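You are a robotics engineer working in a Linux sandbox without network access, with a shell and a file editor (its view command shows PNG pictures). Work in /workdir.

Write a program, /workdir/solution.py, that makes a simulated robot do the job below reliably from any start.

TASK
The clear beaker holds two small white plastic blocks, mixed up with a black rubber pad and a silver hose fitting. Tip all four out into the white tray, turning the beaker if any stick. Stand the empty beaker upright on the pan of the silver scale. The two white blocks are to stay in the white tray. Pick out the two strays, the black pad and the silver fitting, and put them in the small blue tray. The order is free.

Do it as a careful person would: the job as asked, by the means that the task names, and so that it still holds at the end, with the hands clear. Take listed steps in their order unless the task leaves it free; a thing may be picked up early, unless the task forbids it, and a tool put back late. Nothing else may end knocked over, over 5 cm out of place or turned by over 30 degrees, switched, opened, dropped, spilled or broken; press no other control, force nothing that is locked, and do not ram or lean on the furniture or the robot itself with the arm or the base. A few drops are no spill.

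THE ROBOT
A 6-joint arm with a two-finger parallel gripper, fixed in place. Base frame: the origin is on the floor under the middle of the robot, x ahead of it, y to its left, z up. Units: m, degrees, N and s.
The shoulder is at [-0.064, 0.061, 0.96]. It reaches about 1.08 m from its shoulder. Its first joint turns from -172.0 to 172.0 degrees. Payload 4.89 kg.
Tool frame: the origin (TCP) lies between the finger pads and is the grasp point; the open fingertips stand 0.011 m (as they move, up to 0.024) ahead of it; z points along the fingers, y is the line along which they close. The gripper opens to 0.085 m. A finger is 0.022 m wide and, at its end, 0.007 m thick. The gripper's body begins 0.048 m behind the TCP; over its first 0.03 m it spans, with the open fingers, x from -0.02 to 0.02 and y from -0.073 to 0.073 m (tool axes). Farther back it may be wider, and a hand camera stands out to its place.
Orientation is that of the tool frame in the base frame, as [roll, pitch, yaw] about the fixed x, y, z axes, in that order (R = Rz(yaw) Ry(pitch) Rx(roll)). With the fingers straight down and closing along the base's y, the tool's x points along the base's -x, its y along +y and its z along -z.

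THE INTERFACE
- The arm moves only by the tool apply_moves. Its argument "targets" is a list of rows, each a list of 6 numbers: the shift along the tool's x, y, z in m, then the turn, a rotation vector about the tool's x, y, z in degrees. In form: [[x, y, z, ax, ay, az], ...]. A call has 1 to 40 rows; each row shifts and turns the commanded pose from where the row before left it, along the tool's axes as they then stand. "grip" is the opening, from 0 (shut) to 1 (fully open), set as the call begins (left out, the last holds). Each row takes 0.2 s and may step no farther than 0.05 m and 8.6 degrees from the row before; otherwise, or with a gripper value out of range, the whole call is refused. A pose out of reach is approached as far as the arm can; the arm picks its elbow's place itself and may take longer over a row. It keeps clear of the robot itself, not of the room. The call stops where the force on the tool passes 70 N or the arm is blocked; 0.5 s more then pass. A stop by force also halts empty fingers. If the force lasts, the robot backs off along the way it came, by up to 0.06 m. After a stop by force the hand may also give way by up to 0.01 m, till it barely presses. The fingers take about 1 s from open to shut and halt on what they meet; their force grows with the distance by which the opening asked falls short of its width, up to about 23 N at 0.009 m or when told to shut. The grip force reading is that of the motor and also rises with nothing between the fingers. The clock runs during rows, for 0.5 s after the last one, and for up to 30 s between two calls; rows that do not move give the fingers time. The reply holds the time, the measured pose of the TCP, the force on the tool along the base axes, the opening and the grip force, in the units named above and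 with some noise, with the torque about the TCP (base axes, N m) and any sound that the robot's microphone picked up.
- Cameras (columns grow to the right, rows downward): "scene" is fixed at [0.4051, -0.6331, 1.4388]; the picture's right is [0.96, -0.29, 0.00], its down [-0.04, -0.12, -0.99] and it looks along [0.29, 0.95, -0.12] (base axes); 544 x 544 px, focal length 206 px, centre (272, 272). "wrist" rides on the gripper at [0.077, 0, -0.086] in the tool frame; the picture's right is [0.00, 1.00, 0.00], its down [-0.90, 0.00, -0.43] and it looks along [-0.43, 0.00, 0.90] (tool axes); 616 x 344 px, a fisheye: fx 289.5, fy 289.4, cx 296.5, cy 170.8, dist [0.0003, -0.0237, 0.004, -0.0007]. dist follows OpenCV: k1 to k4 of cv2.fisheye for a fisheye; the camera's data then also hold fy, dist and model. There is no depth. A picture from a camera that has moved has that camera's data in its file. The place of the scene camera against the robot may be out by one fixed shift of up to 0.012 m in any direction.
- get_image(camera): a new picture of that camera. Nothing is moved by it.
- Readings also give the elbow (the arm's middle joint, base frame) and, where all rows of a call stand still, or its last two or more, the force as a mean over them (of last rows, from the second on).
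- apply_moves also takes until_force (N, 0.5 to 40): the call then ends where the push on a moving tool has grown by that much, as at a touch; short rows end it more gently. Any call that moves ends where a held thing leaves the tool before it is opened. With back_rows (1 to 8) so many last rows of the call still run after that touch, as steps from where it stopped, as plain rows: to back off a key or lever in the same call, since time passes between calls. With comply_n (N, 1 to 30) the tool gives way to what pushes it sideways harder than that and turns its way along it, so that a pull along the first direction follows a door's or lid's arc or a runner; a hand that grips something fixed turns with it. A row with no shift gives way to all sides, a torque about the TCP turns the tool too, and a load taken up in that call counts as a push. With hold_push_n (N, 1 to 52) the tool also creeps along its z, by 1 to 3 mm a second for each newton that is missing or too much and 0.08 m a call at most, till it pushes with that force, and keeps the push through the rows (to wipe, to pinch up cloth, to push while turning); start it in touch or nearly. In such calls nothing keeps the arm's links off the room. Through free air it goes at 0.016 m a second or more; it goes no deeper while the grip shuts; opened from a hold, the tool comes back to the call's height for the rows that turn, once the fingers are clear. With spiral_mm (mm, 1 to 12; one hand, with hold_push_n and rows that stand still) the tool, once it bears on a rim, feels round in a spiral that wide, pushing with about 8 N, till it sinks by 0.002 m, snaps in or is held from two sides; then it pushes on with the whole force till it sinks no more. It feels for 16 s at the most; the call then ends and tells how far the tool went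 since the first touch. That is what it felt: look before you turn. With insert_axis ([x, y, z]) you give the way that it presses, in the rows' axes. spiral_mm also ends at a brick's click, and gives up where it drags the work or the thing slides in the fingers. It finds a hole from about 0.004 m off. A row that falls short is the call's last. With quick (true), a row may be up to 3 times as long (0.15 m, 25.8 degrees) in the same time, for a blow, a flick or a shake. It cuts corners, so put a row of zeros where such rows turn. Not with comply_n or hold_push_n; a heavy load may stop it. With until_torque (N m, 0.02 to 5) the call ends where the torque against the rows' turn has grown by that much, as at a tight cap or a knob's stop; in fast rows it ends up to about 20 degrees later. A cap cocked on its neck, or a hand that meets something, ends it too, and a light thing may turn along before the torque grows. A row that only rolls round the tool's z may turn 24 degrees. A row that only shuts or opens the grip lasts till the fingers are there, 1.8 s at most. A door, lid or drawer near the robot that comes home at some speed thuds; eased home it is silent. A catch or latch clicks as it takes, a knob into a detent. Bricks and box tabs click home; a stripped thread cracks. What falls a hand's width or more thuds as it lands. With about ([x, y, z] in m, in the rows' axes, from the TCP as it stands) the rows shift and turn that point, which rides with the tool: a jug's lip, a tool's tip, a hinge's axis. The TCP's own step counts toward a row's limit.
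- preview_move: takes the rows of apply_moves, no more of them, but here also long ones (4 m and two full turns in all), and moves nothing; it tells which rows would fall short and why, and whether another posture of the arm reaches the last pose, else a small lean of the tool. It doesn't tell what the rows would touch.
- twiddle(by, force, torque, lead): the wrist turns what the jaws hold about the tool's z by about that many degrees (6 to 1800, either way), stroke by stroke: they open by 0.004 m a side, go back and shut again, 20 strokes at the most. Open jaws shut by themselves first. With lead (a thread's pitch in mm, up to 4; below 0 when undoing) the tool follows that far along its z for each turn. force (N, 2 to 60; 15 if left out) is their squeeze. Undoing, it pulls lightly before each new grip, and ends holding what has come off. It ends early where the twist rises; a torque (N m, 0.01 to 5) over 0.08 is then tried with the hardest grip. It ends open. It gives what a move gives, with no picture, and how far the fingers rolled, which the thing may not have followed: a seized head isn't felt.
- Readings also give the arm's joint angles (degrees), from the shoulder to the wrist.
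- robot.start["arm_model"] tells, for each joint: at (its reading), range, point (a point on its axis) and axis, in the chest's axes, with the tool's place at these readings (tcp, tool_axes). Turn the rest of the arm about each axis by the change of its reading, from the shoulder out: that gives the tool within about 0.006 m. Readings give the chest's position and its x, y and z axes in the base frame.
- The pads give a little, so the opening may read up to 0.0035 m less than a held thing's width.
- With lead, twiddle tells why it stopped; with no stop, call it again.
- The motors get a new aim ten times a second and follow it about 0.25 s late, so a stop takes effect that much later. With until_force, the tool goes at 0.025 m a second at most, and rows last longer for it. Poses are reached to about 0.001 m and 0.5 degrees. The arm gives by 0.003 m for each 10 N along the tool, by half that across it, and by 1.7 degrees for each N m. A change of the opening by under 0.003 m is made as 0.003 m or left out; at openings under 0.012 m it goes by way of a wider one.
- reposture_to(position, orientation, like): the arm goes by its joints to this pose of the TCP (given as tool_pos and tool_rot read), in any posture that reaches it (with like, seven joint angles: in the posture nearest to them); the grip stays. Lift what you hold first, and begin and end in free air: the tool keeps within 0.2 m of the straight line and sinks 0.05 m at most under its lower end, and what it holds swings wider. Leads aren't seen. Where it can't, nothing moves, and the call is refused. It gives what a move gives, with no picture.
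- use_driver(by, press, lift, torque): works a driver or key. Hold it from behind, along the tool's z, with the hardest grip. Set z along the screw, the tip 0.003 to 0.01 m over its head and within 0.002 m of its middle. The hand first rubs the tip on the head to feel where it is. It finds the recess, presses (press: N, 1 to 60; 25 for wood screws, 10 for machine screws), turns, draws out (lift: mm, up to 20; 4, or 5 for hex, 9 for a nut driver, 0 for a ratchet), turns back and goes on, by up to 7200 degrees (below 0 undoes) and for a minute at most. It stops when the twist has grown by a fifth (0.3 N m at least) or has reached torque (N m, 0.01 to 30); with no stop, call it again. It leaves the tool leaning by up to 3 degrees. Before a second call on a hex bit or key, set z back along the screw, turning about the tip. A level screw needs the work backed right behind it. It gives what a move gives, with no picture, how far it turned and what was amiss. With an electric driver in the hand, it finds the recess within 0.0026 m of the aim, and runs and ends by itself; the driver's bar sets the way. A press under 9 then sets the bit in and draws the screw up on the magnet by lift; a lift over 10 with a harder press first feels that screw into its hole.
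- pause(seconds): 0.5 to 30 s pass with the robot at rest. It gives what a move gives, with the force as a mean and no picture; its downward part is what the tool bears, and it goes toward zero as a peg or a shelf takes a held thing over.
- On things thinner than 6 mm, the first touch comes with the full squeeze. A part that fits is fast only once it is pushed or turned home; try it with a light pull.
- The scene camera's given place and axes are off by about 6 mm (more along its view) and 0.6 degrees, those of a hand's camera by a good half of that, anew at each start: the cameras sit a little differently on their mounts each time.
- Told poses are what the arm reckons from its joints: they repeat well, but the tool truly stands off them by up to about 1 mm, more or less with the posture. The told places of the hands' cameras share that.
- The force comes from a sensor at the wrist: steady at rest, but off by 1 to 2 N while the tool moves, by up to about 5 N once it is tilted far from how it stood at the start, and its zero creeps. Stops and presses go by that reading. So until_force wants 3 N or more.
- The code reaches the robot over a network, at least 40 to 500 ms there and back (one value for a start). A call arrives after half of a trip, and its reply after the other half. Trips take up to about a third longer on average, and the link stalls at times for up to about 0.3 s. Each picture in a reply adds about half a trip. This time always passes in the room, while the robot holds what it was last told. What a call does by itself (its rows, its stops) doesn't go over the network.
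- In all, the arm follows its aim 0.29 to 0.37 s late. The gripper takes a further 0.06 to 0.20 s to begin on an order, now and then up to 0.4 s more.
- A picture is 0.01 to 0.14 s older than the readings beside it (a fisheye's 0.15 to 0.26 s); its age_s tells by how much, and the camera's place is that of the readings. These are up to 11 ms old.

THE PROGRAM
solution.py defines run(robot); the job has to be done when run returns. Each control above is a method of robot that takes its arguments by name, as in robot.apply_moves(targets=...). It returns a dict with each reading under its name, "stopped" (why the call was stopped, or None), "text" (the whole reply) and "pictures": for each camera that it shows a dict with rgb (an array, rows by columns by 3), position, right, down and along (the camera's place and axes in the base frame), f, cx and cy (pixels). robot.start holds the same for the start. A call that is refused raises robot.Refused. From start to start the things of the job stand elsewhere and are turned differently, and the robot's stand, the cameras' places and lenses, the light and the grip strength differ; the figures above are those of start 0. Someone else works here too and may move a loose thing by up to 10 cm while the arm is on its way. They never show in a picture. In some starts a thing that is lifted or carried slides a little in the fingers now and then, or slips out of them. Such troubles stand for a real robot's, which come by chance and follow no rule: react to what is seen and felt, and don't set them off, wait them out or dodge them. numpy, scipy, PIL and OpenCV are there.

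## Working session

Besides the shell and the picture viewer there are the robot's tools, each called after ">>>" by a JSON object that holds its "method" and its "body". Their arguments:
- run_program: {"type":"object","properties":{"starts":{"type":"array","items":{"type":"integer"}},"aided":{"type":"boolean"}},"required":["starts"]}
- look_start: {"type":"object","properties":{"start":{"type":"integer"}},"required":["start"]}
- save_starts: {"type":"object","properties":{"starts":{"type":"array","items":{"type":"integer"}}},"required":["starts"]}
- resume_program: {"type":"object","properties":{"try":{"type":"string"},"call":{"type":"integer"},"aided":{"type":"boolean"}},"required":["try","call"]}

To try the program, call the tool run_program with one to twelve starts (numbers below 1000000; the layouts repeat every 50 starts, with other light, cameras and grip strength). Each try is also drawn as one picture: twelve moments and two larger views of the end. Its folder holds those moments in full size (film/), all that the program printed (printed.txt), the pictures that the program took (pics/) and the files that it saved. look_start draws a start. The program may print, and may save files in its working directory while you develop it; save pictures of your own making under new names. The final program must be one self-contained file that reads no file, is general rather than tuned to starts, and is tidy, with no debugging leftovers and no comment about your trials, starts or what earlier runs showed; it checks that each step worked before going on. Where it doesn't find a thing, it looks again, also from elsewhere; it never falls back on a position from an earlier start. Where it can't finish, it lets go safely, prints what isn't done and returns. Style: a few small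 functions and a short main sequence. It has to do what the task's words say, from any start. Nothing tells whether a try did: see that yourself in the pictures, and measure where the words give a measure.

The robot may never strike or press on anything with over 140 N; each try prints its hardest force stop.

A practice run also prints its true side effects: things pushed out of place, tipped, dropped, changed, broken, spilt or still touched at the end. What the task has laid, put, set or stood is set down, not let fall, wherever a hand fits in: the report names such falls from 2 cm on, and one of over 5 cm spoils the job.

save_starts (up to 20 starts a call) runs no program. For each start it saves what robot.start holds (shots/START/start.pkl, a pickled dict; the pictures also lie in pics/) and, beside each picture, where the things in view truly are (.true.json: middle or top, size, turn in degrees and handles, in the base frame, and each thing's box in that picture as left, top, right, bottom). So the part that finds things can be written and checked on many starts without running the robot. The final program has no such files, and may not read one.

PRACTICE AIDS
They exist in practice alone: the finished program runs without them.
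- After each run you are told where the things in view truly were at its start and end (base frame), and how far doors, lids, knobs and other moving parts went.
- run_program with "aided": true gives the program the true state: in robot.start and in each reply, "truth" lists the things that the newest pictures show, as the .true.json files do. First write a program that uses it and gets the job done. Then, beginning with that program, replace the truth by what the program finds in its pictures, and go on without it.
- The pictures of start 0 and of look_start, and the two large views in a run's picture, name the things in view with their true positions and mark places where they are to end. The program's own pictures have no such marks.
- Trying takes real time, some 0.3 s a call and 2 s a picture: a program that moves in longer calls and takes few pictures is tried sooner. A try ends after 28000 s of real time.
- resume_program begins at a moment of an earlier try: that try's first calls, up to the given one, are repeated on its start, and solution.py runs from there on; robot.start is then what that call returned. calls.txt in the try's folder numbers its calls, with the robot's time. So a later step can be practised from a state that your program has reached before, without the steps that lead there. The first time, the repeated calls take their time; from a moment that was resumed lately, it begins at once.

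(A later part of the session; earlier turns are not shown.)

View /workdir/tmp/b.jpg

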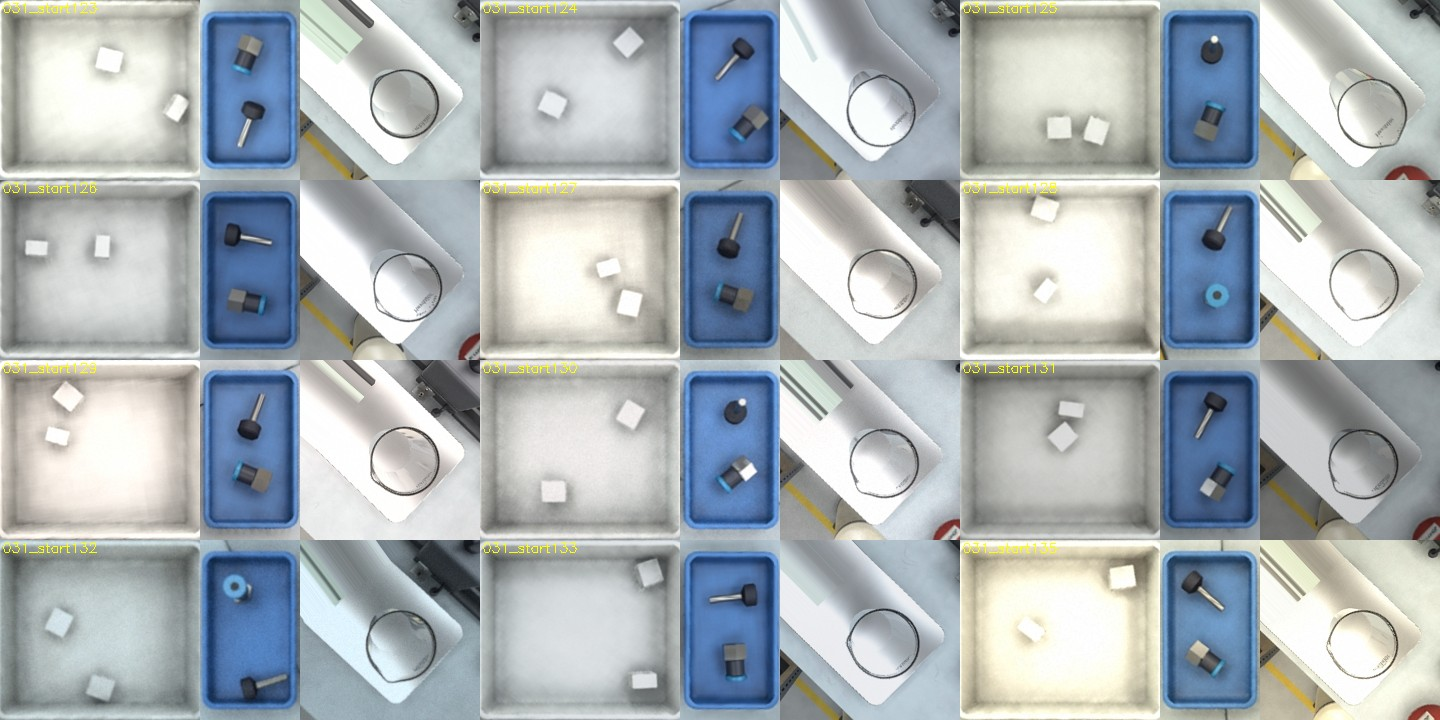

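```bash
cd /workdir && ls && wc -l src/*.py && cat src/a_*.py src/b_*.py
```

```text
base.py
build.sh
dev.py
ev.py
exp1.py
exp2.py
exp3.py
harness.py
kin.py
lsheet.py
mkres.py
pics
probe.py
resume.py
runs
see.py
sheet.py
shots
solution.py
src
start0
t2.py
t_bl.py
t_blob.py
t_block.py
t_blue.py
t_blue2.py
t_c2.py
t_close.py
t_cres.py
t_cues.py
t_dr.py
t_drag.py
t_end.py
t_glass.py
t_hand.py
t_head.py
t_hex.py
t_hold.py
t_land.py
t_lost.py
t_moved.py
t_obl.py
t_parts.py
t_plan.py
t_plan2.py
t_pour.py
t_sim.py
t_sim2.py
t_slip.py
t_survey.py
t_survey2.py
t_survey3.py
t_w.py
t_x.py
tab.py
test_drag.py
tmp
  141 src/a_arm.py
   64 src/b_see.py
  157 src/c_shapes.py
  168 src/d_parts.py
  108 src/e_eye.py
  135 src/f_beaker.py
  155 src/g_strays.py
   33 src/h_main.py
  961 total
"""Tip a beaker out into the white tray, stand it on the scale and move the two strays to the blue tray.

Spots on the bench are complex numbers x + iy in the base frame; lengths are in m, angles in degrees.
"""
from collections import Counter, namedtuple
from contextlib import suppress

import cv2
import numpy as np
from scipy import ndimage, optimize
from scipy.spatial.transform import Rotation

BENCH = 0.8
PAN = BENCH + 0.018
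TRAY_FLOOR = BENCH + 0.004
OPEN = 0.085
CAMERA = (0.0768, 0, -0.0859)

# The tool leans from straight down toward its heading; at roll 0 the camera trails behind it.
Pose = namedtuple("Pose", "spot z heading lean roll", defaults=(0, 0))


class Trouble(Exception):
    """A step did not work."""


def cis(angle):
    return np.exp(1j * np.radians(angle))


def wrap(angle, period=360):
    return (angle + period / 2) % period - period / 2


def frame(pose):
    turn = Rotation.from_euler("ZYZ", [pose.heading, 180 - pose.lean, pose.roll], degrees=True)
    return np.array([pose.spot.real, pose.spot.imag, pose.z]), turn


def placing(point, pose):
    """The tool pose that brings a point of the tool frame, not the TCP, to the pose's place."""
    x, y, z = frame(pose)[1].apply(point)
    return pose._replace(spot=pose.spot - complex(x, y), z=pose.z - z)


def raised(pose, height, shift=0):
    return pose._replace(spot=pose.spot + shift, z=pose.z + height)


# ---------------------------------------------------------------- moving

class Arm:
    def __init__(self, robot):
        self.robot, self.reading = robot, robot.start
        self.column = complex(*robot.start["arm_model"]["point"][0][:2])
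        self.shoulder = robot.start["chest position"][2]
        (x, y, z), joints = robot.start["tool_pos"], robot.start["joint angles"]
        heading = self.bearing(complex(x, y))
        self.pose = Pose(complex(x, y), z, heading, 0, heading + joints[-1] - joints[0])
        self.taken = None  # the pose at which the small part in the fingers was picked up

    @property
    def width(self):
        return self.reading["width"]

    @property
    def has_beaker(self):
        return 0.05 < self.width < 0.08

    def measured(self):
        return np.array(self.reading["tool_pos"]), Rotation.from_euler("xyz", self.reading["tool_rot"], degrees=True)

    def bearing(self, spot):
        return np.angle(spot - self.column, deg=True)

    def radius(self, spot):
        return abs(spot - self.column)

    def least_lean(self, poses):
        """The first of these poses at which the arm is not stretched straight."""
        for pose in poses:
            wrist = placing((0, 0, 0.242), pose)
            if np.hypot(self.radius(wrist.spot) - 0.1, wrist.z - self.shoulder) < 0.8:
                return pose
        raise Trouble("it is out of reach")

    def path(self, poses, pace):
        """Small steps through the poses, on arcs round the robot's column."""
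        def polar(pose):
            return np.array([self.radius(pose.spot), self.bearing(pose.spot), *pose[1:]])
        steps = [self.pose]
        for pose in poses:
            a, b = polar(steps[-1]), polar(pose)
            d = abs(b - a)
            length = np.linalg.norm([d[0], max(a[0], b[0]) * np.radians(d[1]), d[2]])
            count = int(max(length / 0.04, d[3:].sum() / 7.5) / pace) + 1
            steps += [Pose(self.column + r * cis(t), *rest) for r, t, *rest in np.linspace(a, b, count + 1)[1:]]
        return steps

    def rows(self, steps):
        frames = [self.measured(), *map(frame, steps)]
        return [[*r.inv().apply(q - p).tolist(), *(r.inv() * s).as_rotvec(degrees=True).tolist()]
                for (p, r), (q, s) in zip(frames, frames[1:])]

    def reaches(self, poses):
        return "every row is in reach" in self.robot.preview_move(targets=self.rows(self.path(poses, 4))[:40])["text"]

    def follow(self, steps, **options):
        """Runs the steps and tells whether the tool got to the last one."""
        rows = self.rows(steps)
        for first in range(0, len(rows), 40):
            self.reading = self.robot.apply_moves(targets=rows[first:first + 40], **options)
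            if self.reading["stopped"]:
                break
        position, turn = self.measured()
        misses = [np.linalg.norm(p - position) + 0.3 * (turn.inv() * r).magnitude() for p, r in map(frame, steps)]
        arrived = not self.reading["stopped"] and misses[-1] < 0.015
        nearest = steps[int(np.argmin(misses))]
        self.pose = steps[-1] if arrived else nearest._replace(spot=complex(*position[:2]), z=position[2])
        return arrived

    def go(self, *poses, pace=1.0):
        if not self.follow(self.path(poses, pace)):
            raise Trouble(self.reading["stopped"] or "the arm fell short")

    def feel(self, *poses, pace=0.07):
        """Creeps through the poses; False if a touch ended the move."""
        return self.follow(self.path(poses, pace), until_force=4)

    def travel(self, pose, height=None):
        """Up to a clear height, across and down; a small part is carried just over the white tray's rim."""
        height = height or BENCH + (0.072 if self.width < 0.05 else 0.17)
        self.go(*(p._replace(z=max(p.z, height)) for p in (self.pose, pose)), pose)

    def grip(self, width):
        self.reading = self.robot.apply_moves(targets=[[0] * 6], grip=float(np.clip(width / OPEN, 0, 1)))
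        self.taken = None

    def picture(self):
        self.reading = self.robot.apply_moves(targets=[[0] * 6])
        return self.robot.get_image(camera="wrist")["pictures"]["wrist"]


# ---------------------------------------------------------------- seeing

def smooth(image, sigma):
    return cv2.GaussianBlur(image, (0, 0), sigma)


def disc(radius):
    size = 2 * round(radius) + 1
    return cv2.getStructuringElement(cv2.MORPH_ELLIPSE, (size, size))


class View:
    """A picture of the hand camera; shift corrects the camera's place, clear marks the usable pixels."""

    def __init__(self, picture, shift, clear=None):
        self.lens, self.rgb, self.clear = picture, picture["rgb"].astype(np.float32), clear
        self.axes = np.array([picture["right"], picture["down"], picture["along"]])
        self.origin = np.array(picture["position"]) + shift @ self.axes

    def pixels(self, points):
        x, y, z = np.moveaxis((points - self.origin) @ self.axes.T, -1, 0)
        r = np.hypot(x, y) + 1e-9
        angle = np.arctan2(r, z)
        scale = angle * np.polyval([*self.lens["dist"][::-1], 1], np.minimum(angle, 1.5) ** 2) / r
        return np.float32([self.lens["cx"] + self.lens["f"] * scale * x, self.lens["cy"] + self.lens["fy"] * scale * y])

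    def flat(self, points):
        """The colours at a grid of points, and which of the points are in view."""
        u, v = self.pixels(points)
        rgb = cv2.remap(self.rgb, u, v, cv2.INTER_CUBIC, borderMode=cv2.BORDER_REPLICATE).clip(0, 255)
        return rgb, cv2.remap(np.float32(self.clear), u, v, cv2.INTER_LINEAR) > 0.99


def finger_mask(light):
    dark = ndimage.binary_opening(light < 0.6 * np.median(light[150:190, 150:450]), iterations=2)
    labels = ndimage.label(dark)[0]
    return ndimage.binary_fill_holes(dark & np.isin(labels, labels[-1]))


def fingertip(light, mask, columns):
    """The pixel of a fingertip's inner corner; the columns run outward over that finger."""
    def fall(profile):
        drops = np.maximum(-np.diff(profile), 0) ** 2 + 1e-9
        return np.average(np.arange(len(drops)) + 0.5, weights=drops)
    light, mask = light[:, columns], mask[:, columns]
    top = np.argmax(mask.sum(1) >= 8)
    row = top - 5 + fall(light[top - 5:top + 6, np.flatnonzero(mask[top + 1])[2:-2]].mean(1))
    rows = np.arange(top + 4, top + 22)
    inner = [k - 4 + fall(light[r, k - 4:k + 5]) for r, k in zip(rows, np.argmax(mask[rows], 1))]
    return columns[0] + (columns[1] - columns[0]) * np.polyval(np.polyfit(rows, inner, 1), row), row


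def calibrate(pictures, position, turn):
    """The camera's shift on its mount and its free pixels, from the open fingers in these pictures."""
    light = smooth(np.float32(np.max([p["rgb"].mean(2) for p in pictures], 0)), 0.7)
    mask = finger_mask(light)
    middle = round(pictures[-1]["cx"])
    seen = np.transpose([fingertip(light, mask, middle + side * np.arange(60, 140)) for side in (-1, 1)])
    tips = position + turn.apply([[0.009, -OPEN / 2, 0.011], [0.009, OPEN / 2, 0.011]])
    fit = optimize.least_squares(lambda s: np.float64(View(pictures[-1], s - 0.1).pixels(tips) - seen).ravel(),
                                 np.full(3, 0.1), diff_step=1e-3)
    return fit.x - 0.1, ~ndimage.binary_dilation(mask, iterations=3)
```

```bash
cd /workdir && cat src/c_*.py src/d_*.py
```

```text
# Features of a flattened picture. Those with a direction are complex numbers along the normal;
# where its sign means nothing, the normal is squared.

def shade(rgb):
    return np.log(rgb.mean(2) + 20)


def blueness(rgb):
    return (rgb[..., 2] - rgb[..., 0]) / (rgb[..., 2] + rgb[..., 0] + 30)


def greenness(rgb):
    return (2 * rgb[..., 1] + 60) / (rgb[..., 0] + rgb[..., 2] + 60)


def slope(image, cell, faint):
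    image = smooth(image, max(0.8, 0.0007 / cell))
    rise = (cv2.Sobel(image, -1, 1, 0) + 1j * cv2.Sobel(image, -1, 0, 1)) / 8
    return rise / np.hypot(abs(rise), faint)


def lines(image, cell, width):
    """Bright lines up to this wide."""
    image = smooth(image, max(0.5, 0.15 * width / cell))
    thin = cv2.morphologyEx(image, cv2.MORPH_TOPHAT, disc(max(2, width / cell)))
    thin = smooth(thin, max(0.8, 0.3 * width / cell))
    xx, yy, xy = (cv2.Sobel(thin, -1, *order) for order in ((2, 0), (0, 2), (1, 1)))
    normal = yy - xx - 2j * xy
    return normal / (abs(normal) + 1e-6) * thin ** 2 / (thin ** 2 + 0.03 ** 2) * (xx + yy < 0)


def patches(image, cell, width, low, high):
    """Patches up to this wide, from 0 where they stand out by low to 1 where they do by high."""
    image = smooth(image, max(0.6, 0.0005 / cell))
    size = 2 * round(width / cell / 2) + 1
    return np.clip((cv2.morphologyEx(image, cv2.MORPH_TOPHAT, np.ones((size, size))) - low) / (high - low), 0, 1)


FEATURES = {  # name: (power of the normal, function of the picture and its cell size)
    "pale": (0, lambda rgb, cell: (rgb.min(2) > 70) & (np.ptp(rgb, axis=2) < 0.3 * rgb.max(2))),
    "blue": (0, lambda rgb, cell: (blueness(rgb) > 0.18) & (rgb[..., 2] > 100)),
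    "black": (0, lambda rgb, cell: patches(-shade(rgb), cell, 0.024, 0.3, 0.8)),
    "collar": (0, lambda rgb, cell: patches(blueness(rgb), cell, 0.016, 0.1, 0.25)),
    "button": (0, lambda rgb, cell: patches(-shade(rgb), cell, 0.024, 0.05, 0.3)),
    "display": (0, lambda rgb, cell: patches(greenness(rgb), cell, 0.04, 0.02, 0.05)),
    "bright edge": (1, lambda rgb, cell: slope(shade(rgb), cell, 0.005)),
    "dark edge": (1, lambda rgb, cell: slope(-shade(rgb), cell, 0.04)),
    "edge": (2, lambda rgb, cell: slope(shade(rgb), cell, 0.012) ** 2),
    "blue edge": (1, lambda rgb, cell: slope(blueness(rgb), cell, 0.02)),
    "dark line": (2, lambda rgb, cell: lines(-shade(rgb), cell, 0.004)),
    "bright line": (2, lambda rgb, cell: lines(shade(rgb), cell, 0.005)),
}


def outline(length, width, radius, centre=0):
    """Points round a rectangle with rounded corners, and their inward normals."""
    a, b, points, normals = length / 2 - radius, width / 2 - radius, [], []
    for k, corner in enumerate([a + 1j * b, -a + 1j * b, -a - 1j * b, a - 1j * b]):
        arc = cis(90 * (k + np.linspace(0, 1, int(radius / 0.0007) + 1, endpoint=False)))
        side, out = np.arange(0, 2 * (a, b)[k % 2], 0.001), 1j ** (k + 1)
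        points += [corner + radius * arc, corner + out * (radius + 1j * side)]
        normals += [-arc, np.full(len(side), -out)]
    return centre + np.concatenate(points), np.concatenate(normals)


def area(length, width, radius=0, centre=0):
    """Points that fill a rectangle with rounded corners; their normals mean nothing."""
    step = max(0.001, min(length, width) / 16)
    x, y = np.meshgrid(*(np.linspace(step - size, size - step, round(size / step)) / 2 for size in (length, width)))
    inside = np.hypot(np.maximum(abs(x) - length / 2 + radius, 0), np.maximum(abs(y) - width / 2 + radius, 0)) <= radius
    return centre + (x + 1j * y)[inside], np.ones(inside.sum())


# A shape lies at a height over its ground, looks the same again after a turn by its period, and shows
# each of its cues: (feature, points, normals, the mean support that counts as full). Fingers keep off its body.
Shape = namedtuple("Shape", "name height period cues body", defaults=[None])
Found = namedtuple("Found", "spot yaw score shape ground", defaults=[BENCH])

BEAKER = Shape("beaker", 0.094, 1, [
    ("dark line", *outline(0.069, 0.069, 0.0345), 1), ("pale", *area(0.069, 0.069, 0.0345), 0.6)])
WHITE_TRAY = Shape("white tray", 0.035, 180, [
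    ("bright line", *outline(0.136, 0.116, 0.008), 1), ("edge", *outline(0.132, 0.112, 0.006), 0.5),
    ("pale", *area(0.136, 0.116), 0.75)], np.r_[outline(0.134, 0.114, 0.004)[0], outline(0.14, 0.12, 0.004)[0]])
BLUE_TRAY = Shape("blue tray", 0.012, 180, [
    ("blue edge", *outline(0.06, 0.1, 0.008), 1), ("blue", *area(0.06, 0.1), 0.6)], outline(0.06, 0.1, 0.004)[0])
SCALE = Shape("scale", 0.018, 360, [
    ("edge", *outline(0.167, 0.217, 0.018), 1), ("pale", *area(0.167, 0.217), 0.75),
    ("display", *area(0.06, 0.024, 0, -0.086j), 0.45), ("button", *area(0.016, 0.016, 0.008, 0.055 - 0.086j), 0.5)])


def evidence(views, features, centre, count, cell, z):
    """Feature maps of a level square round the centre, each point taken from its nearest views."""
    steps = np.arange(-count, count + 1) * cell
    x, y = np.meshgrid(centre.real + steps, centre.imag + steps)
    points = np.dstack([x, y, np.full_like(x, z)])
    sums, weights = dict.fromkeys(features, 0), 1e-9
    for view in views:
        rgb, seen = view.flat(points)
        weight = ndimage.minimum_filter(seen, 5) / np.sum((points - view.origin) ** 2, -1) ** 6
        weights = weights + weight
        for name in features:
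            sums[name] = sums[name] + weight * FEATURES[name][1](rgb, cell)
    return x + 1j * y, {name: np.complex64(sums[name] / weights) for name in features}


def turned(cue, yaw, cell):
    feature, points, normals, full = cue
    return points * cis(yaw) / cell, (normals * cis(yaw)) ** FEATURES[feature][0] / (len(points) * full)


def score_map(maps, shape, yaw, cell, margin):
    score = 1
    for cue in shape.cues:
        offsets, weights = turned(cue, yaw, cell)
        kernel = np.zeros((2 * margin + 1, 2 * margin + 1), np.complex64)
        np.add.at(kernel, (np.int32(offsets.imag + margin + 0.5), np.int32(offsets.real + margin + 0.5)), weights)
        support = sum(cv2.filter2D(part(maps[cue[0]]).copy(), -1, smooth(part(kernel).copy(), 0.6))
                      for part in (np.real, np.imag) if part(kernel).any())
        score = score * np.clip(support, 0, 1)
    return score


def refine(maps, shape, column, row, yaw, cell):
    """The best pose near this one (in cells and degrees), and its score."""
    def misfit(pose):
        score = 1
        for cue in shape.cues:
            offsets, weights = turned(cue, pose[2], cell)
            values = ndimage.map_coordinates(maps[cue[0]], [pose[1] + offsets.imag, pose[0] + offsets.real], order=1)
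            score *= np.clip(np.vdot(weights, values).real, 0, 1)
        return -score
    start = np.array([column, row, yaw], float)
    fit = optimize.minimize(misfit, start, method="Nelder-Mead",
                            options={"initial_simplex": [start, *(start + np.diag([1, 1, 2]))], "xatol": 0.05})
    return *fit.x, -fit.fun


def best_first(sights):
    return sorted(sights, key=lambda found: -found.score)


def match(views, shape, centre, radius, cell, ground=BENCH, allowed=lambda spots: True):
    """The likeliest places of a shape within the radius round the centre, the best first."""
    size = max(abs(cue[1]).max() for cue in shape.cues)
    margin = int(size / cell) + 3
    spots, maps = evidence(views, {cue[0] for cue in shape.cues}, centre, int(radius / cell) + margin, cell,
                           ground + shape.height)
    best, yaws, within = np.zeros(spots.shape), np.zeros(spots.shape), (abs(spots - centre) < radius) & allowed(spots)
    for yaw in np.arange(0, shape.period, np.clip(0.4 / size, 3, 12)):
        score = score_map(maps, shape, yaw, cell, margin) * within
        yaws[score > best], best = yaw, np.maximum(best, score)
    peaks = np.argwhere((best == ndimage.maximum_filter(best, margin)) & (best > 0))
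    fits = [refine(maps, shape, column, row, yaws[row, column], cell)
            for row, column in sorted(peaks, key=lambda peak: -best[tuple(peak)])[:6]]
    return best_first(Found(spots[0, 0] + cell * complex(x, y), yaw, score, shape, ground) for x, y, yaw, score in fits)


# The small parts, lying and standing. The x of a lying stray runs along its axis. A fitting that stands
# on its collar shows as a faint hexagon from above, and as a crescent of that collar from the side.
ROUND, UPRIGHT = area(0.014, 0.014, 0.007), area(0.017, 0.017, 0.0085)[0]
FLAT, ARC = 0.007 + 1j * np.linspace(-0.003, 0.003, 7), cis(np.linspace(-70, 70, 21))
HEXAGON = [("edge", np.r_[FLAT, -FLAT] * cis(angle), np.full(14, cis(angle)), 1.15) for angle in (0, 60, 120)]
CRESCENT = [("collar", 0.0055 * ARC, ARC, 0.8), ("dark edge", 0.007 * ARC, -ARC, 1),
            ("pale", *area(0.004, 0.008, 0, -0.005), 1.5)]
FITTING = [
    Shape("fitting", 0.007, 360,
          [("collar", *area(0.003, 0.012, 0, 0.01), 0.6), ("black", *area(0.01, 0.011, 0, 0.003), 0.8),
           ("dark edge", *outline(0.014, 0.0125, 0.001, 0.0045), 1)], area(0.0235, 0.0165)[0]),
    Shape("fitting", 0.023, 1, [("collar", *area(0.013, 0.013, 0.0065), 1)], UPRIGHT),
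    Shape("fitting", 0.023, 60, [*HEXAGON, ("pale", *ROUND, 0.9)], UPRIGHT),
    Shape("fitting", 0.001, 360, CRESCENT, UPRIGHT)]
PAD = [
    Shape("pad", 0.006, 360,
          [("black", *area(0.008, 0.013, 0.002), 1), ("dark edge", *outline(0.009, 0.014, 0.002), 1),
           ("edge", *outline(0.02, 0.004, 0.001, 0.0155), 0.6)],
          np.r_[area(0.01, 0.015, 0.002)[0], area(0.021, 0.004, 0, 0.015)[0]]),
    Shape("pad", 0.009, 1, [("black", *ROUND, 1.1), ("dark edge", *outline(0.014, 0.014, 0.007), 1.2)],
          area(0.015, 0.015, 0.0075)[0])]
BLOCK = [
    Shape("block", height, 180, [("bright edge", *outline(*size, 0.0005), 1), ("pale", *area(*size), 1)],
          area(*np.add(size, 0.001))[0])
    for height, size in ((0.010, (0.018, 0.016)), (0.017, (0.017, 0.010)))]
KINDS = {"fitting": (FITTING, 0.35), "pad": (PAD, 0.5), "block": (BLOCK, 0.77)}  # with the least score
INSIDE = 0.066 + 0.056j  # half the length and width of the white tray's floor


def footprint(part):
    return part.spot + part.shape.body * cis(part.yaw)


def is_upright(part):
    return part.shape.body is UPRIGHT or part.shape.period == 1


def box_distance(points, half):
    """How far points lie outside a box round the origin; below 0 inside it."""
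    x, y = abs(points.real) - half.real, abs(points.imag) - half.imag
    return np.hypot(np.maximum(x, 0), np.maximum(y, 0)) + np.minimum(np.maximum(x, y), 0)


def within(thing, points):
    """Points in a thing's own frame."""
    return (points - thing.spot) / cis(thing.yaw)


def room_in(tray, points):
    return -box_distance(within(tray, points), INSIDE)


def lacking(names, parts):
    return list((Counter(names) - Counter(part.shape.name for part in parts)).elements())


def candidates(view, name, centre, radius, *where):
    """Where a small part may be, however it lies or stands; the likeliest first."""
    shapes, least = KINDS[name]
    return best_first(part for shape in shapes for part in match([view], shape, centre, radius, 0.0006, *where)
                      if part.score > least)


def parts_in(view, tray, names, known=()):
    """The known parts, and as many of the other named ones as show in the white tray."""
    parts = list(known)
    for name in dict.fromkeys(lacking(names, known)):
        for part in candidates(view, name, tray.spot, 0.085, TRAY_FLOOR, lambda spots: room_in(tray, spots) > 0.002):
            free = all(abs(footprint(other) - part.spot).min() > 0.002 for other in parts)
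            if name in lacking(names, parts) and free and room_in(tray, footprint(part)).min() > -0.004:
                parts.append(part)
    return parts


def covered_in(view, tray):
    """The patches of the blue tray's floor that something covers, each as the spots of its square millimetres."""
    spots = tray.spot + np.add.outer(np.arange(-44, 45) * 1j, np.arange(-24, 25)) * 0.001 * cis(tray.yaw)
    rgb = view.flat(np.dstack([spots.real, spots.imag, np.full(spots.shape, TRAY_FLOOR + 0.005)]))[0]
    red, green, blue = np.moveaxis(rgb, -1, 0)
    grey, dark = blueness(rgb) < 0.6 * np.median(blueness(rgb)), blue < 0.45 * np.median(blue)
    teal = (green - red) / (abs(blue - red) + 1)
    covered = ndimage.binary_opening(grey | dark | (teal > np.median(teal) + 0.15))
    labels, count = ndimage.label(ndimage.binary_dilation(covered, iterations=2))
    return [patch for label in range(count) if len(patch := spots[covered & (labels == label + 1)]) > 80]


# ---------------------------------------------------------------- choosing a grip or a drag

FINGER = 0.012 + 0.011j  # its thickness above the very tip, and half its width
STROKE = 0.025  # the length of a drag
STEM = Shape("pad", 0.03, 1, [], area(0.004, 0.004, 0.002)[0])
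Grip = namedtuple("Grip", "merit spot angle width opening height part")
Drag = namedtuple("Drag", "spot angle closing opening", defaults=[0])


def obstacles_for(part, things, tall=False):
    return np.concatenate([footprint(thing) for thing in things
                           if thing is not part and (not tall or thing.shape.height > 0.015 or is_upright(thing))])


def pinches(part, obstacles, height):
    """Ways to pinch a part with the fingertips at this height; the merit is about the room that they have."""
    body = footprint(part) - part.spot
    for angle in part.yaw + np.arange(0, 180, 6):
        own, others = body / cis(angle), (obstacles - part.spot) / cis(angle)
        skew = 0 if is_upright(part) else abs(np.sin(np.radians(2 * (angle - part.yaw))))
        for aside in np.linspace(-0.024, 0.024, 33):
            between, held = (own.real[abs(own.imag - aside) < reach] for reach in (0.0125, 0.005))
            if not len(held) or np.ptp(held) < 0.9 * np.ptp(between):
                continue
            middle, width = complex((between.min() + between.max()) / 2, aside), np.ptp(between)
            flaws = 0.1 * abs(aside) + 0.15 * (width - 0.014) + 0.002 * skew + 0.12 * (height - 0.002)
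            for gap in (0.002, 0.003, 0.0045):
                room = box_distance(others - middle, FINGER + width / 2 + gap).min()
                yield Grip(min(room, gap) + 0.1 * min(room, 0.01) - flaws, part.spot + middle * cis(angle), angle,
                           width, width + 2 * gap, height, part)


def grips(part, things):
    """All grips on a part, the best first; a standing pad can be taken by its stem, over the flat things."""
    choices = list(pinches(part, obstacles_for(part, things), 0.002))
    if part.shape is PAD[1]:
        choices += pinches(part._replace(shape=STEM), obstacles_for(part, things, tall=True), 0.018)
    return sorted(choices, key=lambda grip: -grip.merit)


def best_grips(parts, things, least):
    """The best grip on each of the parts that has a good enough one."""
    best = [grips(part, things)[0] for part in parts]
    return sorted((grip for grip in best if grip.merit > least), key=lambda grip: -grip.merit)


def free_spot(grip, parts, tray):
    """Where in the tray the fingers can set a part down, as far as may be from the other parts."""
    others = np.array([part.spot for part in parts if part is not grip.part])
    spots = [spot for spot in tray.spot + area(0.08, 0.06)[0] * cis(tray.yaw)
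             if box_distance((footprint(tray) - spot) / cis(grip.angle), FINGER + grip.width / 2 + 0.006).min() > 0.005]
    return max(spots, key=lambda spot: abs(others - spot).min())


def rolls(fitting, obstacles, angle):
    """Ways to roll a lying fitting with a fingertip on its round end only, for it would slip on the hexagon."""
    for along, opening in ((0.007, 0), (-0.0075, 0.016)):
        for spot in fitting.spot + along * cis(fitting.yaw) + np.arange(-0.005, 0.009, 0.001) * cis(angle):
            if box_distance((obstacles - spot) / cis(fitting.yaw), FINGER + opening / 2).min() > 0.0005:
                yield Drag(spot, angle, fitting.yaw, opening)


def off_walls(tray, spot):
    """The nearest spot at which the shut fingers keep clear of the white tray's walls."""
    local, limit = within(tray, spot), INSIDE - FINGER - 0.002 - 0.002j
    clipped = complex(np.clip(local.real, -limit.real, limit.real), np.clip(local.imag, -limit.imag, limit.imag))
    return tray.spot + clipped * cis(tray.yaw)


def drags(part, things, tray):
    """Ways to draw a part toward the tray's middle by its top, first the way that it rolls."""
    start, local = off_walls(tray, part.spot), within(tray, part.spot)
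    inward = np.angle(tray.spot - part.spot, deg=True)
    rolling = inward if is_upright(part) else inward + wrap(part.yaw + 90 - inward, 180)
    angles = [np.angle(off_walls(tray, start + STROKE * cis(angle)) - start, deg=True)
              for angle in (rolling, inward, inward + 45, inward - 45)]
    if part.shape is FITTING[0]:
        yield from list(rolls(part, obstacles_for(part, things, tall=True), angles[0]))[:1]
    along_wall = tray.yaw + 90 * (INSIDE.real - abs(local.real) < INSIDE.imag - abs(local.imag))
    yield from (Drag(start, angle, along_wall) for angle in angles)
```

```bash
cd /workdir && cat src/e_*.py src/f_*.py
```

```text
# ---------------------------------------------------------------- finding things

# A viewpoint: the camera's height over the thing, the tool's roll and least lean, how far the thing is
# to the side, and the angle between the fingers and the line of sight.
Viewpoint = namedtuple("Viewpoint", "height roll lean aside aim", defaults=(0, 0, 0, 18))
SURE = 0.35  # the least score of a close look
ATTEMPTS = 5
REACHES = [(BLUE_TRAY, 1.12), (SCALE, 0.96), (WHITE_TRAY, 0.93), (BEAKER, 0.85)]  # how far out to search


class Eye:
    """Looks with the hand camera and keeps where the things were last seen."""

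    def __init__(self, arm):
        self.arm, self.places = arm, {}
        self.shift = self.clear = self.last = self.first_sweep = None

    def view(self):
        picture, clear = self.arm.picture(), self.clear.copy()
        if self.arm.width < OPEN - 0.005:
            clear[185:] = False
        if self.arm.has_beaker:
            clear[:, round(picture["cx"]) - 100:round(picture["cx"]) + 100] = False
        return View(picture, self.shift, clear)

    def sweep(self, bearings, lean):
        """Pictures of the room in front of the robot, from high up."""
        arm, pictures = self.arm, []
        arm.grip(OPEN)
        for bearing in sorted(bearings, reverse=bool(arm.bearing(arm.pose.spot) > np.mean(bearings))):
            arm.travel(Pose(arm.column + 0.45 * cis(bearing), BENCH + 0.4, bearing, lean), BENCH + 0.3)
            pictures.append(arm.picture())
        if self.shift is None:
            self.shift, self.clear = calibrate(pictures, *arm.measured())
        return [View(picture, self.shift, self.clear) for picture in pictures]

    def look(self, spot, z, viewpoint):
        def pose(lean):
            turned = Pose(spot, z, self.arm.bearing(spot) + (10 if viewpoint.roll else 0), lean, viewpoint.roll)
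            x, y, down = frame(turned)[1].apply([-np.tan(np.radians(viewpoint.aim)), 0, 1])
            shift = viewpoint.height * complex(x, y) / down + viewpoint.aside * cis(turned.heading + 90)
            return placing(CAMERA, raised(turned, viewpoint.height, shift))
        self.arm.travel(self.arm.least_lean(map(pose, range(viewpoint.lean, 56, 5))))
        return self.view()

    def locate(self, shape, viewpoints):
        """Where a thing is now: looks where it was, then from the other viewpoints, and follows it if it has moved."""
        guess = self.places.pop(shape.name)
        for viewpoint in viewpoints:
            for _ in range(3):
                self.last = self.look(guess.spot, guess.ground + shape.height, viewpoint)
                found = match([self.last], shape, guess.spot, 0.13, 0.0015, guess.ground)
                if not found or found[0].score < SURE * 0.7:
                    break
                moved, guess = abs(found[0].spot - guess.spot) > 0.025, found[0]
                if not moved and guess.score > SURE:
                    self.places[shape.name] = guess
                    return guess
                if not moved:
                    break
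        raise Trouble(f"the {shape.name} is not where it was")

    def finds(self, shape, reach, views):
        """Whether a close look confirms one of the likeliest places of a thing in these views."""
        for guess in match(views, shape, self.arm.column, reach, 0.003, allowed=lambda spots: spots.real > -0.05)[:3]:
            self.places[shape.name] = guess
            with suppress(Trouble):
                self.locate(shape, [Viewpoint(0.3)])
                return True
        return False

    def survey(self):
        """Finds the things whose place isn't known, with a second sweep from other angles if need be."""
        for bearings, lean in ((range(-75, 76, 25), 5), (range(-88, 89, 25), 20)):
            wanted = [(shape, reach) for shape, reach in REACHES if shape.name not in self.places]
            views = self.sweep(bearings, lean) if wanted else []
            self.first_sweep = self.first_sweep or views
            missing = [shape.name for shape, reach in wanted if not self.finds(shape, reach, views)]
        if missing:
            raise Trouble(f"the {' and the '.join(missing)} did not show")


def let_go(arm, eye):
    """Puts a held thing back where it was taken, and lifts the open hand clear."""
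    if arm.has_beaker:
        arm.go(raised(arm.pose, 0.03))
        stand_beaker(arm, eye, eye.places["beaker"].spot, eye.places["beaker"].ground)
    elif arm.taken and arm.width > 0.002:
        set_down(arm, arm.taken)
    arm.go(arm.pose._replace(z=max(arm.pose.z, BENCH + 0.17)))
    arm.grip(OPEN)


def persistent(step):
    """After a trouble the hand lets go, what went out of sight is found anew, and the step starts over."""
    def attempts(arm, eye, *args):
        for attempt in range(ATTEMPTS):
            try:
                if attempt:
                    let_go(arm, eye)
                eye.survey()
                return step(arm, eye, *args)
            except Trouble:
                if attempt == ATTEMPTS - 1:
                    raise
    return attempts


# ---------------------------------------------------------------- the beaker

SLANT = 55  # the tool's lean while it holds the beaker upright
OVER_BEAKER = [Viewpoint(0.16), Viewpoint(0.25), Viewpoint(0.25, aside=0.1)]

# The way of the pouring lip: the beaker's tilt, how far the lip has gone ahead, its height over the bench.
LIP_DOWN = [(55, 0, 0.15), (80, 0, 0.075), (90, 0, 0.053), (99, 0, 0.038)]
LIP_LOW = [(111, 0, 0.032), (117, 0.009, 0.026), (125, 0.011, 0.024), (135, 0.011, 0.032)]
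LIP_SHAKE = [(150, 0.02, 0.05), (140, 0.02, 0.045)] * 3
LIP_UP = [(135, 0.015, 0.055), (105, 0.02, 0.085), (80, 0.02, 0.11), (55, 0.02, 0.16)]


def on_beaker(point, height):
    """A point of the held beaker in the tool frame; it is given from the middle of the base, x away from the hand."""
    return frame(Pose(0j, 0, 0, SLANT))[1].inv().apply([point.real + 0.004, point.imag, height - 0.066])


LIP = on_beaker(0.035, 0.095)


def beaker_at(arm, spot, z):
    """The pose that holds the beaker upright there, turned aside as far as the elbow needs."""
    for heading in arm.bearing(spot) - np.arange(15, 101, 5):
        if arm.radius(spot - 0.248 * cis(heading)) > 0.335:
            break
    return placing(on_beaker(0, 0), Pose(spot, z, heading, SLANT))


def past_beaker(arm, eye, shape):
    """Locates a thing beside the held beaker, first from the side that the arm comes from."""
    side = np.sign(arm.bearing(arm.pose.spot) - arm.bearing(eye.places[shape.name].spot)) or 1
    return eye.locate(shape, [Viewpoint(0.3, aside=0.22 * side), Viewpoint(0.3, aside=-0.22 * side)])


def check_hold(arm, eye):
    """Makes sure that the dark edge of the tilted beaker's base shows against the bench where it should."""
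    view, (position, turn) = eye.view(), arm.measured()
    heights = np.arange(-0.007, 0.0111, 0.0005)
    arcs = [turn.apply([on_beaker(point, z) for point in 0.0335 * cis(np.linspace(135, 225, 25))]) for z in heights]
    light = shade(view.flat(position + np.array(arcs))[0])
    depth = np.percentile(np.minimum(light[:-8], light[8:]) - light[4:-4], 65, axis=1).max()
    if depth < 0.3:
        raise Trouble("the beaker has slid in the fingers")


def shows_through_beaker(arm, eye, thing):
    """Whether a thing under the held beaker is still in place; the glass shrinks it toward the sides."""
    picture = arm.picture()
    rows, columns = np.indices(picture["rgb"].shape[:2], np.float32)
    columns -= picture["cx"]
    rgb = cv2.remap(picture["rgb"], picture["cx"] + columns / (1 + (columns / 175) ** 2), rows, cv2.INTER_LINEAR)
    found = match([View({**picture, "rgb": rgb}, eye.shift, eye.clear)], thing.shape, thing.spot, 0.05, 0.0015)
    return bool(found) and found[0].score > 0.3 and abs(found[0].spot - thing.spot) < 0.01


def take_beaker(arm, eye):
    arm.grip(OPEN)
    beaker = eye.locate(BEAKER, OVER_BEAKER)
    hold = beaker_at(arm, beaker.spot, beaker.ground)
    before = placing((0, 0, 0.05), hold)
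    arm.go(Pose(beaker.spot - 0.05 * cis(hold.heading), beaker.ground + 0.135, hold.heading, 30), before)
    if not arm.feel(hold, pace=0.12):
        arm.go(before)
        raise Trouble("a finger touched something beside the beaker")
    arm.grip(0)
    if not 0.06 < arm.width < 0.076:
        arm.grip(OPEN)
        raise Trouble("the fingers missed the beaker")
    arm.go(raised(hold, 0.085), raised(hold, 0.12)._replace(lean=25), pace=0.5)
    check_hold(arm, eye)


def stand_beaker(arm, eye, spot, ground):
    """Lowers the beaker till it touches, however it has slid in the fingers, and lets go."""
    down = beaker_at(arm, spot, ground)
    arm.travel(raised(down, 0.06), BENCH + (0.23 if abs(arm.pose.spot - spot) > 0.1 else 0))
    if arm.feel(raised(down, -0.028), pace=0.08):
        raise Trouble("the beaker did not touch down")
    arm.grip(OPEN)
    eye.places["beaker"] = eye.places["beaker"]._replace(spot=spot, ground=ground)
    back = placing((0, 0, 0.06), arm.pose)
    arm.go(back, raised(back, 0.08)._replace(lean=30))


def plan_pour(arm, eye, tray, stages, lift):
    """The poses of each stage, with the lip close to the near wall and the hand as nearly along the bench as may be."""
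    bearing = arm.bearing(tray.spot)
    along_bench = bearing + np.clip(wrap(eye.places["scale"].yaw - bearing), -90, -60)
    for heading in along_bench - np.array([*range(0, 70, 7), -7, -14]):
        line = tray.spot - np.arange(0, 0.05, 0.001) * cis(heading)
        lip = line[room_in(tray, line) > 0.022][-1]
        plan = [[placing(LIP, Pose(lip + ahead * cis(heading), BENCH + z + lift, heading, SLANT - tilt))
                 for tilt, ahead, z in stage] for stage in stages]
        if all(arm.reaches([raised(pose, 0, spare * cis(bearing)) for pose in sum(plan, [])]) for spare in (0.02, 0)):
            return plan
    raise Trouble("the white tray is out of reach")


@persistent
def pour(arm, eye, shake=False):
    """Tips the beaker slowly over its far lip, low in the white tray, so that nothing bounces out."""
    if not arm.has_beaker:
        take_beaker(arm, eye)
    for _ in range(2):
        tray = past_beaker(arm, eye, WHITE_TRAY)
        down, low, out = plan_pour(arm, eye, tray, [LIP_DOWN, LIP_LOW, LIP_SHAKE * shake + LIP_UP], 0.018 * shake)
        arm.travel(down[0], BENCH + 0.2)
        if shows_through_beaker(arm, eye, tray):
            break
    check_hold(arm, eye)
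    arm.go(*down, pace=0.4)
    arm.go(*low, pace=0.06)
    arm.go(*out)


def pan_of(scale):
    return scale.spot + 0.017j * cis(scale.yaw)


def is_on_pan(eye):
    pan = pan_of(eye.locate(SCALE, [Viewpoint(0.3), Viewpoint(0.3, aside=0.1)]))
    return abs(eye.locate(BEAKER, OVER_BEAKER).spot - pan) < 0.03


@persistent
def weigh(arm, eye):
    if not arm.has_beaker:
        if is_on_pan(eye):
            return
        take_beaker(arm, eye)
    stand_beaker(arm, eye, pan_of(past_beaker(arm, eye, SCALE)), PAN)
    if not is_on_pan(eye):
        raise Trouble("the beaker is off the middle of the pan")
```

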